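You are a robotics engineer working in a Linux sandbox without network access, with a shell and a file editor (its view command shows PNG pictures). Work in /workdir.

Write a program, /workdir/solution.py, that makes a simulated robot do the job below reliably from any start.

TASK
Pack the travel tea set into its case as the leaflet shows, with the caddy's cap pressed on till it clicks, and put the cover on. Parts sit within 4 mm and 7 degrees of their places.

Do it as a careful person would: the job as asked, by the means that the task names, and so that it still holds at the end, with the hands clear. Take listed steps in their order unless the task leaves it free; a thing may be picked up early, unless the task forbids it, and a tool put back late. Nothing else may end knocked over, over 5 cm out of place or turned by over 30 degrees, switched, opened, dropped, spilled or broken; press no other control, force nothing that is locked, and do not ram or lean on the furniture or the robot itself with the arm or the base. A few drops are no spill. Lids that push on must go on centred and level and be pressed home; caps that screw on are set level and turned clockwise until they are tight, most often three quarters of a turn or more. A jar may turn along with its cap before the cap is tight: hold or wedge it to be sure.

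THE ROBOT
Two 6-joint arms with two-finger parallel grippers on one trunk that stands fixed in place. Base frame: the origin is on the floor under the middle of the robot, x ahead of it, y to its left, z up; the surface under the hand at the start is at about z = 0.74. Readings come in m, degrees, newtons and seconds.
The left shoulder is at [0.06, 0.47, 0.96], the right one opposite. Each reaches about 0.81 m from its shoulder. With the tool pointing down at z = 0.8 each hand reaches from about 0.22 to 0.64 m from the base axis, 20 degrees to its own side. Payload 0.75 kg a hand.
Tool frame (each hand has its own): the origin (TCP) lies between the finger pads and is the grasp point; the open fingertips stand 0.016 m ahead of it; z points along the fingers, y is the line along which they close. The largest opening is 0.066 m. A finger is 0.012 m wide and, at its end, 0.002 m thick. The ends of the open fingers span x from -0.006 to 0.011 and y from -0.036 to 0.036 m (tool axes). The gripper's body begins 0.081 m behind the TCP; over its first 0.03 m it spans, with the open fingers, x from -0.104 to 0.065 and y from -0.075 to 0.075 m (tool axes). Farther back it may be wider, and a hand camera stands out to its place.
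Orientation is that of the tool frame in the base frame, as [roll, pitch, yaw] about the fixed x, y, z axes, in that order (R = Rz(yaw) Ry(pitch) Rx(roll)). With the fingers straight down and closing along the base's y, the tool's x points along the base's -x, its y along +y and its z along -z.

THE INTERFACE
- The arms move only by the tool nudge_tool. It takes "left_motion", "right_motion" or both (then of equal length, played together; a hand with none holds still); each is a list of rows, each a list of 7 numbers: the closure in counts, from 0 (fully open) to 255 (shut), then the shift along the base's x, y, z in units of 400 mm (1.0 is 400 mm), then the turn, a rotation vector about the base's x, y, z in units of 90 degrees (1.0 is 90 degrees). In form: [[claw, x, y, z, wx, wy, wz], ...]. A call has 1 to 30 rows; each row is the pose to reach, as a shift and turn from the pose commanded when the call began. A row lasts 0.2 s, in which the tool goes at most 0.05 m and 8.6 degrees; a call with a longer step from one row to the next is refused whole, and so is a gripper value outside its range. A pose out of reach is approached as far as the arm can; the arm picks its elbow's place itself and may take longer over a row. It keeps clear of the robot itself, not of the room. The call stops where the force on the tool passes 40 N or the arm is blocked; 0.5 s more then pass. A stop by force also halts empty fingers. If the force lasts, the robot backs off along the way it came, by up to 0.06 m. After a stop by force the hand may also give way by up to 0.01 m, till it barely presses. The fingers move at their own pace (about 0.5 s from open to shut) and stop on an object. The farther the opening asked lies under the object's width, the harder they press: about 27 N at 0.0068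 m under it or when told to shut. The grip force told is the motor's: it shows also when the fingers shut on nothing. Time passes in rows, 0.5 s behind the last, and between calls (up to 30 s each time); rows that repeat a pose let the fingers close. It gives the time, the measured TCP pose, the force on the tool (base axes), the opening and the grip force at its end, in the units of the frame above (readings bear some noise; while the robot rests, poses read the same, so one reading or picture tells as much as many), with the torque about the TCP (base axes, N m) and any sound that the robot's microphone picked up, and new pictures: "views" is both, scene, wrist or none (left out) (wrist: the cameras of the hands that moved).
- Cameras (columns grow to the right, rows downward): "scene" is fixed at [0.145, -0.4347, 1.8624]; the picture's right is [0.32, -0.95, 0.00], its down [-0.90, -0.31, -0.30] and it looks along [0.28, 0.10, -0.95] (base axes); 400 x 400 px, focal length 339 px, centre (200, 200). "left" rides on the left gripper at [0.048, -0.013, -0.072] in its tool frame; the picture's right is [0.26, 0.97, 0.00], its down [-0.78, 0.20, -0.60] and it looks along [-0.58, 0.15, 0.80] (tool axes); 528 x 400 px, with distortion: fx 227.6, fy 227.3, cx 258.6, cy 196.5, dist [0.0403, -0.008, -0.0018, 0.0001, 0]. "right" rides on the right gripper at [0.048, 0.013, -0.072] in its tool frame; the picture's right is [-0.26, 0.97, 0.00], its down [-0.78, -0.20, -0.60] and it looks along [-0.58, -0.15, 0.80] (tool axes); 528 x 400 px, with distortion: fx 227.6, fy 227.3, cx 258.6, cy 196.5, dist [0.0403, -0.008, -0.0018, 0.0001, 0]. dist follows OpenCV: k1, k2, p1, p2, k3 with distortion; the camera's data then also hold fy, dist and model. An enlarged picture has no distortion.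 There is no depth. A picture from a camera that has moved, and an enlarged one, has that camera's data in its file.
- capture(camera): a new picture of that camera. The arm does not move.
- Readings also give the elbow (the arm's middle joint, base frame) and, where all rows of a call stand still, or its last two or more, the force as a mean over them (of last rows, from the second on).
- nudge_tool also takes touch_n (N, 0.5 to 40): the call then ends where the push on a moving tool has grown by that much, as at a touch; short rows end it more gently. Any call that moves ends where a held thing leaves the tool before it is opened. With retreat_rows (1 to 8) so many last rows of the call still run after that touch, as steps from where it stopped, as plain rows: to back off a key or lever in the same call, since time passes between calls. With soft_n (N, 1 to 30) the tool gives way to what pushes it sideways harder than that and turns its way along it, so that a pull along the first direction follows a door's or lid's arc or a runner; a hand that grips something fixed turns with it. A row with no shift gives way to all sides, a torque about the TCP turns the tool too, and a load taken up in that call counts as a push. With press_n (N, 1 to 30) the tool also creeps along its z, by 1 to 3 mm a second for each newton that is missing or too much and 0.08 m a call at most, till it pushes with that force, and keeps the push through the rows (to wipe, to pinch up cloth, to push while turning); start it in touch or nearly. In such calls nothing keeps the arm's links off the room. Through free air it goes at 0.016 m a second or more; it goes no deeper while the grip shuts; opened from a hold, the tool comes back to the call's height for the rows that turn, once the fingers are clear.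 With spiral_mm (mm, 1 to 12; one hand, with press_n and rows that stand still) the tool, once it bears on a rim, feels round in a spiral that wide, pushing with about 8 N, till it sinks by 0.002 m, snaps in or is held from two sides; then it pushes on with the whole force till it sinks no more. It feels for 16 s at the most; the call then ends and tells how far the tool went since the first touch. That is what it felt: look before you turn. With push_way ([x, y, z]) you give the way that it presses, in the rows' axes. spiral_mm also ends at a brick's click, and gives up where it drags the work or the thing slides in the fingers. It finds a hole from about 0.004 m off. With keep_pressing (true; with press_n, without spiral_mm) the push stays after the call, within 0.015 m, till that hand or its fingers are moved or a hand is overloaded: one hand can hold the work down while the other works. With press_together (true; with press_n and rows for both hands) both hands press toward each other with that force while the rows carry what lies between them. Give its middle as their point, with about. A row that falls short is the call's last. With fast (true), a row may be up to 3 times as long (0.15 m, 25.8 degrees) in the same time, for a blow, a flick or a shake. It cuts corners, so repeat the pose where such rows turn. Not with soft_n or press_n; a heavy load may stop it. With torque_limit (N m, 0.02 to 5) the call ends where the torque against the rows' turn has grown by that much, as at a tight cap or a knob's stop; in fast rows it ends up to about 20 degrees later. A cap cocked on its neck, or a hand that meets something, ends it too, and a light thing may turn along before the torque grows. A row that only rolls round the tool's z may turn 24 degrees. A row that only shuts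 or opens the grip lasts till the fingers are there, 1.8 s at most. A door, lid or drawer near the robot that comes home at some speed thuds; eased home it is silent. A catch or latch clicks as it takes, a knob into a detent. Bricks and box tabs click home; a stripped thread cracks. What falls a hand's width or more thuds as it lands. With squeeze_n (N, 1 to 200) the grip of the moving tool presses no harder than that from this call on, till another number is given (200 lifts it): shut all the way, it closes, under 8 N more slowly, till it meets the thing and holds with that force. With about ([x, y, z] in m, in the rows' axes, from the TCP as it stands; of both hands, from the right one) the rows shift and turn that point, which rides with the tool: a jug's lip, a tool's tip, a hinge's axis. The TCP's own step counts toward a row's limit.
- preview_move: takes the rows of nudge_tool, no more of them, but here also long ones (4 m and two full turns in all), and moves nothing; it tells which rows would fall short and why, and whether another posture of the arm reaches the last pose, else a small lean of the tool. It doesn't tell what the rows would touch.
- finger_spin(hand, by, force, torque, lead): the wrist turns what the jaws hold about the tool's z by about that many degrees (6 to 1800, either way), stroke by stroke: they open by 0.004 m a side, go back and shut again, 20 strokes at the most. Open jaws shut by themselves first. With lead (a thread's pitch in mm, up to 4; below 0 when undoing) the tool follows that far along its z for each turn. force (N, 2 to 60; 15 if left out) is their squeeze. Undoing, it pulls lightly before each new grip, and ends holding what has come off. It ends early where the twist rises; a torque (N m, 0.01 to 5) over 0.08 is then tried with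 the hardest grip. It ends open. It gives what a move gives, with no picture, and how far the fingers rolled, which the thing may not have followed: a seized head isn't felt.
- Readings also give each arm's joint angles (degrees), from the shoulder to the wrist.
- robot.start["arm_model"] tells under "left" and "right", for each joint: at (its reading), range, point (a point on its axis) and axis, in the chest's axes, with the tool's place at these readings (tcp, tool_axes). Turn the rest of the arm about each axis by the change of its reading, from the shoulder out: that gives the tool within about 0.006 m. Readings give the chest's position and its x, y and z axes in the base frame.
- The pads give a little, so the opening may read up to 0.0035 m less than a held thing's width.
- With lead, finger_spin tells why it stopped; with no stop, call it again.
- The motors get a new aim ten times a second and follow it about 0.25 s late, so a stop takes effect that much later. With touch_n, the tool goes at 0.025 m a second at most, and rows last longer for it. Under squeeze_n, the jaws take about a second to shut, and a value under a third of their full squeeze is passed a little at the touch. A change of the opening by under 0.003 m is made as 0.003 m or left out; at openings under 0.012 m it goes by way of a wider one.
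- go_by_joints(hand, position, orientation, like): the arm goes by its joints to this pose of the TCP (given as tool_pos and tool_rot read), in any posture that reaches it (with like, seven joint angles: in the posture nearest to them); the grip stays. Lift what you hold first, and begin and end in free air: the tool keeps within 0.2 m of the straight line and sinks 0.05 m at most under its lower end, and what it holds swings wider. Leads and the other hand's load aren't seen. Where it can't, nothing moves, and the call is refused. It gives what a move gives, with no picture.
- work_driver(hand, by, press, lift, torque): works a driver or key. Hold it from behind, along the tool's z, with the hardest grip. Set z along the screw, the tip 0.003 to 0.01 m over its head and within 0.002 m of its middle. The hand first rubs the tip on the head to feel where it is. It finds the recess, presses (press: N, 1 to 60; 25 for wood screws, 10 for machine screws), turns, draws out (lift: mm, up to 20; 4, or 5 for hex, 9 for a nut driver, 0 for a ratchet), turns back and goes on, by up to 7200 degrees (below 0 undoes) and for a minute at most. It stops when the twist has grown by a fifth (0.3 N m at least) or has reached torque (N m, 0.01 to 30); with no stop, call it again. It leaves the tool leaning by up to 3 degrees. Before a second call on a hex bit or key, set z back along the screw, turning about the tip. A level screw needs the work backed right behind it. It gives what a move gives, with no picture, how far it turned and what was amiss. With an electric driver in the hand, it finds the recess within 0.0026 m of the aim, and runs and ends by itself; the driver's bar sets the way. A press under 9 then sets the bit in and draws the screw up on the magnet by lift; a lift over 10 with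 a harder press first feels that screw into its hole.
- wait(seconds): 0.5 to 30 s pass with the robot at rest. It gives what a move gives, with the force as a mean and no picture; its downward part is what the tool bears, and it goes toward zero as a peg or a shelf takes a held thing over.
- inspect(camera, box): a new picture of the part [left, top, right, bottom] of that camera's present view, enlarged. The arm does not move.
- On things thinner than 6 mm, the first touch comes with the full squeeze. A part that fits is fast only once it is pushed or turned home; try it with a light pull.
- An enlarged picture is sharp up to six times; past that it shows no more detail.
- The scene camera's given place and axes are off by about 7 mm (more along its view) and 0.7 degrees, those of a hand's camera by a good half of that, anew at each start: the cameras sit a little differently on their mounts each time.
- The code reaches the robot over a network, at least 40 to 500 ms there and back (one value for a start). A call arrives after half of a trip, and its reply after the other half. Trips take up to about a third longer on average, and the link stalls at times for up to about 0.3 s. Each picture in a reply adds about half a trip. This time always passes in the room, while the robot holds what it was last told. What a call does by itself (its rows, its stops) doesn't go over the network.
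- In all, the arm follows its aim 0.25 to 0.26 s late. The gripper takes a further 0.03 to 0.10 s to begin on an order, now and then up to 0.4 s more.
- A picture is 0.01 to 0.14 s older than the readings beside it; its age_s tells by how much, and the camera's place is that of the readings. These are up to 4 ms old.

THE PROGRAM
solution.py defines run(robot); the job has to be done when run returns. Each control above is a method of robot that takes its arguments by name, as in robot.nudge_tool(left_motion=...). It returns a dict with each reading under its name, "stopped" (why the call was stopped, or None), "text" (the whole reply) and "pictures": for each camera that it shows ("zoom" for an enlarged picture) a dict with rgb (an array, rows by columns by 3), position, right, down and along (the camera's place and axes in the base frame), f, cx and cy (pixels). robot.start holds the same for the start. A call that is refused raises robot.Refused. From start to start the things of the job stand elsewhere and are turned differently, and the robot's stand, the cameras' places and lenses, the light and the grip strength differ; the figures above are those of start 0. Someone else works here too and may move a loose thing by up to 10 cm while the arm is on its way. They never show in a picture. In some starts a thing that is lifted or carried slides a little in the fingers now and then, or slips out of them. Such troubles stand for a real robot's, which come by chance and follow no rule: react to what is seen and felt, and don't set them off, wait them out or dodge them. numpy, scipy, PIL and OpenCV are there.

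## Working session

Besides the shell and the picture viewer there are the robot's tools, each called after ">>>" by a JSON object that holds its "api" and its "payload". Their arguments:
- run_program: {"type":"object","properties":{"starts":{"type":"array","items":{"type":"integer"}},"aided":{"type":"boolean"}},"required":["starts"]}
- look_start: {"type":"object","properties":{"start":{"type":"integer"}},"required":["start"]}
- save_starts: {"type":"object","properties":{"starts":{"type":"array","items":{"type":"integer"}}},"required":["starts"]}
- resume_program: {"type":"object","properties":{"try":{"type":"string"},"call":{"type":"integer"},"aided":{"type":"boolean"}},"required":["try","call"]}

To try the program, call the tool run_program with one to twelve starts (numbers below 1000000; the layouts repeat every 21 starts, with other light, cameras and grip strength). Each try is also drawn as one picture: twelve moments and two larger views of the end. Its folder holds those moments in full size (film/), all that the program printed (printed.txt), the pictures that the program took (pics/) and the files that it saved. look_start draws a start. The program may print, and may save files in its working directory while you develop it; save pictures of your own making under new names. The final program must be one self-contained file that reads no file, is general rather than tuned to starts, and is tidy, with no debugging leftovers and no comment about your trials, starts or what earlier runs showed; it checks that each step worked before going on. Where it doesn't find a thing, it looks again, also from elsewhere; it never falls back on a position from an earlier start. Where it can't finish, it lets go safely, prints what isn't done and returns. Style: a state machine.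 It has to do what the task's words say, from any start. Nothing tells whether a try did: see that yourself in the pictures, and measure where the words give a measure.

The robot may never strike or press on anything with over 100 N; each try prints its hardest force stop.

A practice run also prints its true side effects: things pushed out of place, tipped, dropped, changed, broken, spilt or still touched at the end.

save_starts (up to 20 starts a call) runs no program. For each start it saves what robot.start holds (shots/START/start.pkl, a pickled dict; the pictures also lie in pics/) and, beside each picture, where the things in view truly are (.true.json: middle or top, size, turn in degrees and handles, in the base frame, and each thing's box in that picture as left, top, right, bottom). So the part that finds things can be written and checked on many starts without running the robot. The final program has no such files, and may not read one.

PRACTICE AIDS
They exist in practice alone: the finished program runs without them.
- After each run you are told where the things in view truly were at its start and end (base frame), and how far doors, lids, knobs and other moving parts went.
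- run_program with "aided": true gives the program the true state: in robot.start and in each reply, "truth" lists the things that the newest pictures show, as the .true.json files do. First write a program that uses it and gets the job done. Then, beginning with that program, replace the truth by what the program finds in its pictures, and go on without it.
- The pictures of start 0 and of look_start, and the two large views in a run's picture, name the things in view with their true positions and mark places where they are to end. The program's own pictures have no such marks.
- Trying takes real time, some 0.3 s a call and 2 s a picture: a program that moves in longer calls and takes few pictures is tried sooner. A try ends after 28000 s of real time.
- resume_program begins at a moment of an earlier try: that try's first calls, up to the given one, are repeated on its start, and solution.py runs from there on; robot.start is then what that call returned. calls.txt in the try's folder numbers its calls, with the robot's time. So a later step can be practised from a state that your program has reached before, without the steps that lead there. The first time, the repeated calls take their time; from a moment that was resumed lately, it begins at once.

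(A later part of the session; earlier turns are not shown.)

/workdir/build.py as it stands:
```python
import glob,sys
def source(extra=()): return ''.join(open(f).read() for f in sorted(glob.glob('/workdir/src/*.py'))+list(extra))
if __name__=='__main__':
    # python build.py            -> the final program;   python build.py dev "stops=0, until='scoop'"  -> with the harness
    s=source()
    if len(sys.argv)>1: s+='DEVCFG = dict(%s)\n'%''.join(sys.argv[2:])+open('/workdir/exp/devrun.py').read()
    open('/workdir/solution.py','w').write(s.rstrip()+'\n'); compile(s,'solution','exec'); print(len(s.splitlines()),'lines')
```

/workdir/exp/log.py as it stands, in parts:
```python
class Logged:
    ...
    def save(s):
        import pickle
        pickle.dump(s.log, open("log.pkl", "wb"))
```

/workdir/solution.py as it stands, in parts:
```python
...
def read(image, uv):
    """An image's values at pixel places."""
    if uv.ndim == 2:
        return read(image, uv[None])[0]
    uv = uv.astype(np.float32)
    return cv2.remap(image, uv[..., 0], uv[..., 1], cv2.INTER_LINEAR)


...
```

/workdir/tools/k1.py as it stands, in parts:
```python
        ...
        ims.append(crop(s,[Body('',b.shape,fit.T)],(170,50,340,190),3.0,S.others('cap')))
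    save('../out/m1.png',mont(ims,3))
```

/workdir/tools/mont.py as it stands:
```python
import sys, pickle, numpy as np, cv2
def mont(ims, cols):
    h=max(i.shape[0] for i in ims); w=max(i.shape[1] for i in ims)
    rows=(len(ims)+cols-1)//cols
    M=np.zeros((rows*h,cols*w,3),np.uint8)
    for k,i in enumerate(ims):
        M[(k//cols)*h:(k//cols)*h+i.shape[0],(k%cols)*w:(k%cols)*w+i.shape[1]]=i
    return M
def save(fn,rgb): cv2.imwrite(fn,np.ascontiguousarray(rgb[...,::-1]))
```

View /workdir/out/m1.png

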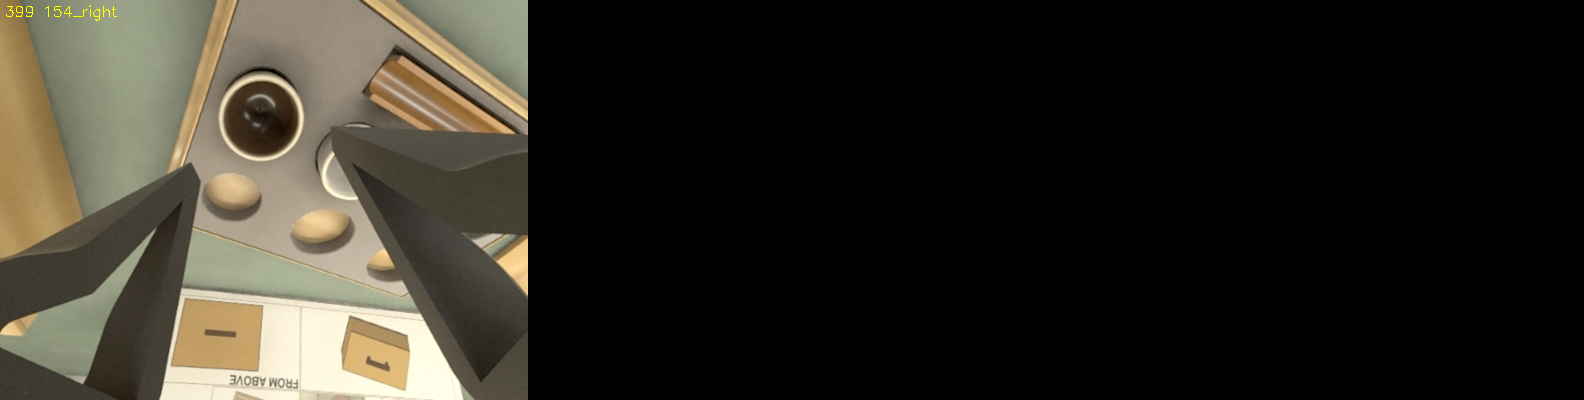

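>>> {"api": "resume_program", "payload": {"try": "046_start383", "call": 444}}

```text
start 383: the program ran to its end; ended at 1171 s after 216 calls; force stops 0; side effects: none; picture: runs/049_start383/film.png
truly, at the start (base frame, m): fitted tea case middle [0.465, -0.171, 0.753], turned 0.0 degrees; clay brewing pot middle [0.669, 0.265, 0.763], turned -90.0 degrees; sharing pitcher middle [0.666, 0.175, 0.77], turned -61.0 degrees; sealed travel caddy middle [0.58, 0.078, 0.779], turned -90.0 degrees; tasting cup middle [0.42, 0.078, 0.765], turned -90.0 degrees; tasting cup middle [0.42, 0.262, 0.765], turned -90.0 degrees; tasting cup middle [0.275, 0.101, 0.76], turned 110.0 degrees; tasting cup middle [0.463, 0.167, 0.765], turned 8.0 degrees; steel infuser middle [0.5, 0.078, 0.766], turned -90.0 degrees; clay pot lid middle [0.5, 0.262, 0.761], turned -90.0 degrees; bamboo tea scoop middle [0.36, 0.175, 0.755], turned 146.0 degrees; bamboo case cover middle [0.437, -0.543, 0.8], turned -52.0 degrees; travel caddy cap middle [0.569, 0.141, 0.756], turned -93.0 degrees; tea ware board middle [0.46, 0.17, 0.744], turned -90.0 degrees
truly, at the end (base frame, m): fitted tea case middle [0.465, -0.171, 0.753], turned 0.0 degrees; clay brewing pot middle [0.378, -0.124, 0.773], turned -108.0 degrees; sharing pitcher middle [0.472, -0.125, 0.78], turned -95.0 degrees; sealed travel caddy middle [0.557, -0.124, 0.781], turned -108.0 degrees; tasting cup middle [0.364, -0.195, 0.767], turned -74.0 degrees; tasting cup middle [0.431, -0.196, 0.767], turned -142.0 degrees; tasting cup middle [0.5, -0.196, 0.767], turned 66.0 degrees; tasting cup middle [0.568, -0.196, 0.767], turned -64.0 degrees; steel infuser middle [0.379, -0.125, 0.788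], turned -117.0 degrees; clay pot lid middle [0.378, -0.125, 0.813], turned -157.0 degrees; bamboo tea scoop middle [0.464, -0.242, 0.768], turned 180.0 degrees; bamboo case cover middle [0.466, -0.172, 0.81], turned 0.0 degrees; travel caddy cap middle [0.557, -0.124, 0.81], turned -129.0 degrees; checked towel middle [0.394, 0.5, 0.762], its own corners [[0.302, 0.599, 0.771], [0.302, 0.393, 0.774], [0.489, 0.406, 0.746], [0.5, 0.617, 0.746]], 36% lying open; bamboo washing basket middle [0.5, 0.5, 0.777], turned -90.0 degrees
{'case': ([0.468, -0.167, 0.753], 0), 'board': ([0.461, 0.175, 0.743], 0), 'cover': ([0.441, -0.538, 0.799], 0), 'basket': ([0.499, 0.508, 0.809], 0), 'leaflet': ([0.804, -0.142, 0.872], 0), 'cap': ([0.57, 0.145, 0.756], 0), 'lid': ([0.5, 0.268, 0.762], 0), 'infuser': ([0.502, 0.083, 0.766], 0)} set()
approach cap ('left', 0, 0)
approach cap ('right', 0, 'seat')
accept cap ('right', 0, 'seat')
approach infuser ('left', 0, 'seat')
accept infuser ('left', 0, 'seat')
approach lid ('left', 0, 'seat')
accept lid ('left', 0, 'seat')
approach cover ('right', 0, 'seat')
accept cover ('right', 0, 'seat')
left: [] unclicked False
```

```bash
cd /workdir; cp solution.py exp/resume383.py; cp sol_047.py solution.py; cmp solution.py sol_047.py && echo restored
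```

```text
restored
```

```bash
cd /workdir; head -8 runs/049_start383/calls.txt; grep -n "" runs/049_start383/calls.txt | sed -n 440,452p; ls runs/049_start383/pics/*.png | xargs -n1 basename | sort -n | head -8 | tr '\n' ' '; cd tools; python - <<'EOF'
from dev import *
import glob,os
fs=sorted(glob.glob('/workdir/runs/049_start383/pics/*.png'),key=lambda f:int(os.path.basename(f).split('_')[0]))
print(len(fs))
ims=[]
for f in fs[:12]:
    im=np.uint8(255*(cv2.imread(f)[...,::-1]/255.)**.7); im=cv2.resize(im,(396,300)); cv2.putText(im,os.path.basename(f)[:-4],(4,16),0,.5,(255,255,0),1); ims.append(im)
save('../out/m1.png',mont(ims,4))
EOF
```

```text
1 3.8 s nudge_tool
2 7.6 s nudge_tool
3 10.0 s nudge_tool
4 10.0 s capture
5 13.1 s nudge_tool
6 13.2 s capture
7 15.6 s nudge_tool
8 15.7 s capture
440:440 790.5 s nudge_tool
441:441 792.2 s nudge_tool
442:442 795.0 s nudge_tool
443:443 795.0 s capture
444:444 798.0 s nudge_tool
445:445 798.0 s capture
446:446 798.2 s capture
447:447 799.4 s nudge_tool
448:448 803.8 s nudge_tool
449:449 803.8 s capture
450:450 806.9 s nudge_tool
451:451 806.9 s capture
452:452 809.4 s nudge_tool
493_left.png 494_right.png 497_left.png 499_left.png 501_left.png 503_left.png 505_left.png 507_left.png 64
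```

View /workdir/out/m1.png

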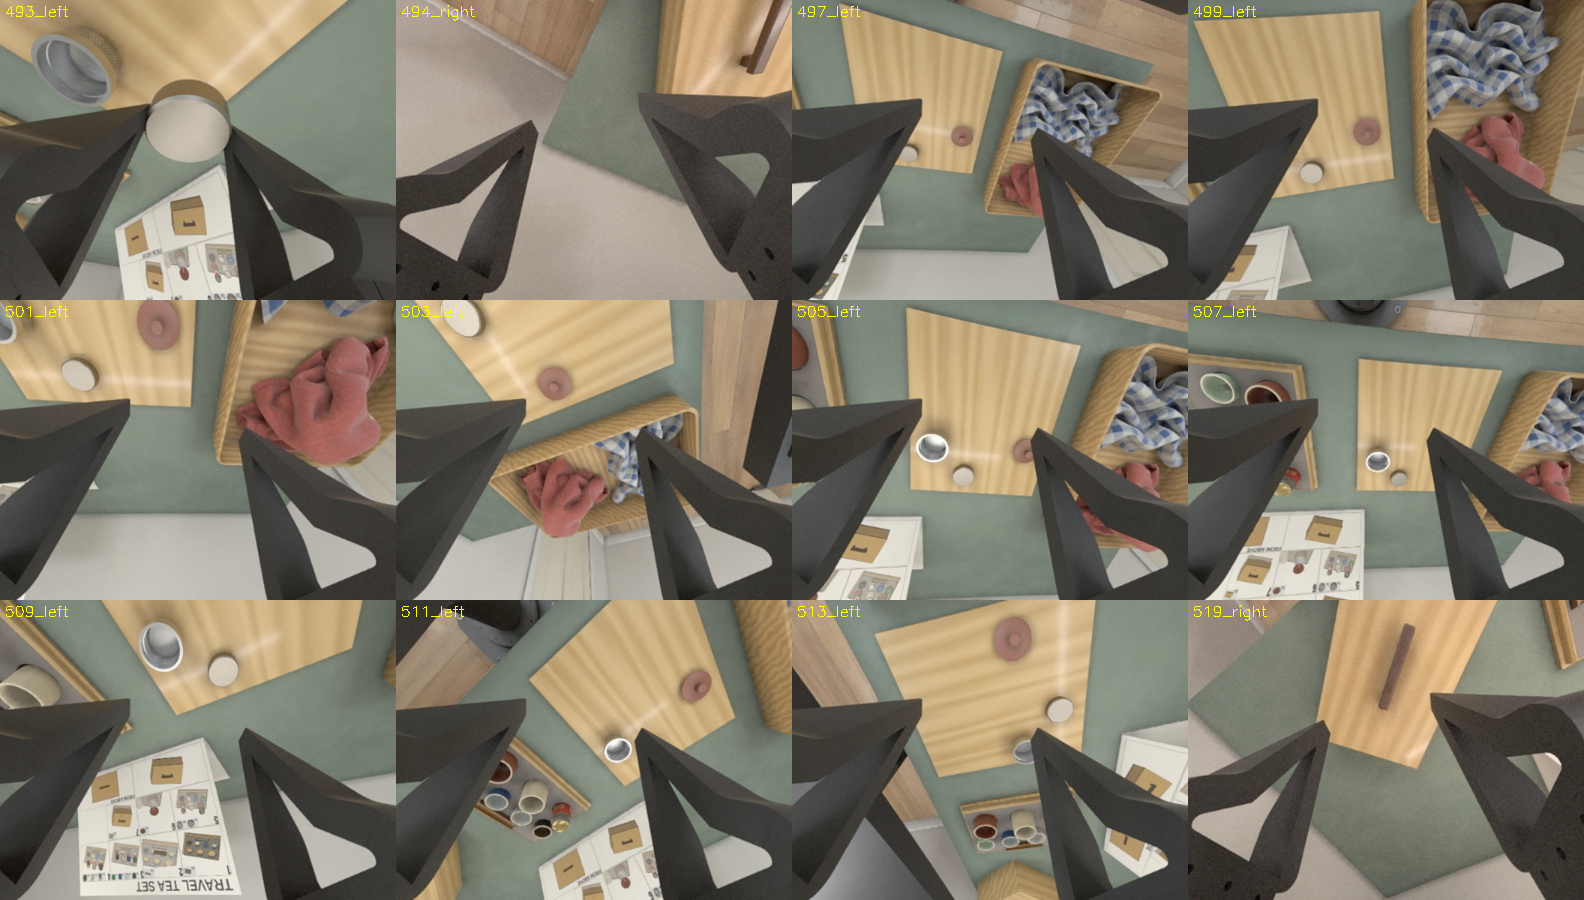

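```bash
cd /workdir; cp exp/resume383.py solution.py
```

```text
(no output)
```

>>> {"api": "resume_program", "payload": {"try": "046_start383", "call": 446}}

```text
start 383: the program ran to its end; ended at 1336 s after 298 calls; force stops 0; side effects: none; picture: runs/050_start383/film.png
truly, at the start (base frame, m): fitted tea case middle [0.465, -0.171, 0.753], turned 0.0 degrees; clay brewing pot middle [0.669, 0.265, 0.763], turned -90.0 degrees; sharing pitcher middle [0.666, 0.175, 0.77], turned -61.0 degrees; sealed travel caddy middle [0.58, 0.078, 0.779], turned -90.0 degrees; tasting cup middle [0.42, 0.078, 0.765], turned -90.0 degrees; tasting cup middle [0.42, 0.262, 0.765], turned -90.0 degrees; tasting cup middle [0.275, 0.101, 0.76], turned 110.0 degrees; tasting cup middle [0.463, 0.167, 0.765], turned 8.0 degrees; steel infuser middle [0.5, 0.078, 0.766], turned -90.0 degrees; clay pot lid middle [0.5, 0.262, 0.761], turned -90.0 degrees; bamboo tea scoop middle [0.36, 0.175, 0.755], turned 146.0 degrees; bamboo case cover middle [0.437, -0.543, 0.8], turned -52.0 degrees; travel caddy cap middle [0.569, 0.141, 0.756], turned -93.0 degrees; tea ware board middle [0.46, 0.17, 0.744], turned -90.0 degrees
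truly, at the end (base frame, m): fitted tea case middle [0.465, -0.171, 0.753], turned 0.0 degrees; clay brewing pot middle [0.378, -0.123, 0.773], turned -109.0 degrees; sharing pitcher middle [0.472, -0.125, 0.78], turned -95.0 degrees; sealed travel caddy middle [0.558, -0.125, 0.781], turned -106.0 degrees; tasting cup middle [0.364, -0.195, 0.767], turned -74.0 degrees; tasting cup middle [0.431, -0.196, 0.767], turned -142.0 degrees; tasting cup middle [0.5, -0.196, 0.767], turned 66.0 degrees; steel infuser middle [0.379, -0.124, 0.788], turned -100.0 degrees; clay pot lid middle [0.378, -0.123, 0.813], turned -157.0 degrees; bamboo tea scoop middle [0.464, -0.242, 0.768], turned 180.0 degrees; bamboo case cover middle [0.465, -0.17, 0.81], turned 0.0 degrees; travel caddy cap middle [0.558, -0.125, 0.81], turned 16.0 degrees; checked towel middle [0.394, 0.5, 0.762], its own corners [[0.302, 0.599, 0.771], [0.302, 0.393, 0.774], [0.489, 0.406, 0.746], [0.5, 0.617, 0.746]], 36% lying open; bamboo washing basket middle [0.5, 0.5, 0.777], turned -90.0 degrees
{'case': ([0.468, -0.166, 0.753], 0), 'board': ([0.461, 0.175, 0.743], 0), 'cover': ([0.441, -0.538, 0.799], 0), 'basket': ([0.499, 0.506, 0.809], 0), 'leaflet': ([0.803, -0.147, 0.872], 0), 'lid': ([0.5, 0.267, 0.762], 0), 'infuser': ([0.501, 0.081, 0.766], 0), 'cap': ([0.555, 0.14, 0.756], 0)} set()
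approach cap ('left', 0, 0)
approach cap ('left', 180, 90)
approach cap ('right', 91, 'seat')
retry cap ('right', 90, 'seat')
retry cap ('right', 90, 'seat')
retry cap ('right', 90, 'seat')
approach cap ('right', 0, 'seat')
accept cap ('right', 0, 'seat')
approach infuser ('left', 0, 'seat')
accept infuser ('left', 0, 'seat')
approach lid ('left', 0, 'seat')
accept lid ('left', 0, 'seat')
approach cover ('right', 0, 'seat')
accept cover ('right', 0, 'seat')
left: [] unclicked False
```

```bash
cd /workdir; cp sol_047.py solution.py; cmp solution.py sol_047.py && echo restored
```

```text
restored
```

```bash
cd /workdir; cmp solution.py runs/048_start403/solution.py && echo "identical to the tried program"; python -c "import ast;ast.parse(open('solution.py').read())"; grep -nE "^(import|from) " solution.py; grep -nE "open\(|pickle|truth|imwrite|DEV|TODO|start [0-9]|trial run" solution.py; grep -n "print(" solution.py; sed -n 1,14p solution.py
```

```text
identical to the tried program
7:import collections
8:import copy
9:import dataclasses
10:import functools
11:import itertools
13:import cv2
14:import numpy as np
15:from scipy.linalg import block_diag
16:from scipy.spatial import ConvexHull
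17:from scipy.spatial.transform import Rotation
1686:        print("Not done: " + ", ".join(left) if left else "The set is packed and covered.")
1693:            print(f"Held up: {stop}")
1795:            print(f"The {self.name} has slid in the fingers.")
2056:                print(f"The {self.name} has slipped out of the fingers.")
"""Pack the travel tea set into its case in the leaflet's order and put the cover on.

The hand cameras fit the edges of known shapes. The same fits calibrate both arms, so that
things can be set down to about a millimetre. A state machine (see Job) takes each part from
where it lies to its place, by way of a free spot on the table where one arm cannot do both.
"""
import collections
import copy
import dataclasses
import functools
import itertools

import cv2
import numpy as np
```

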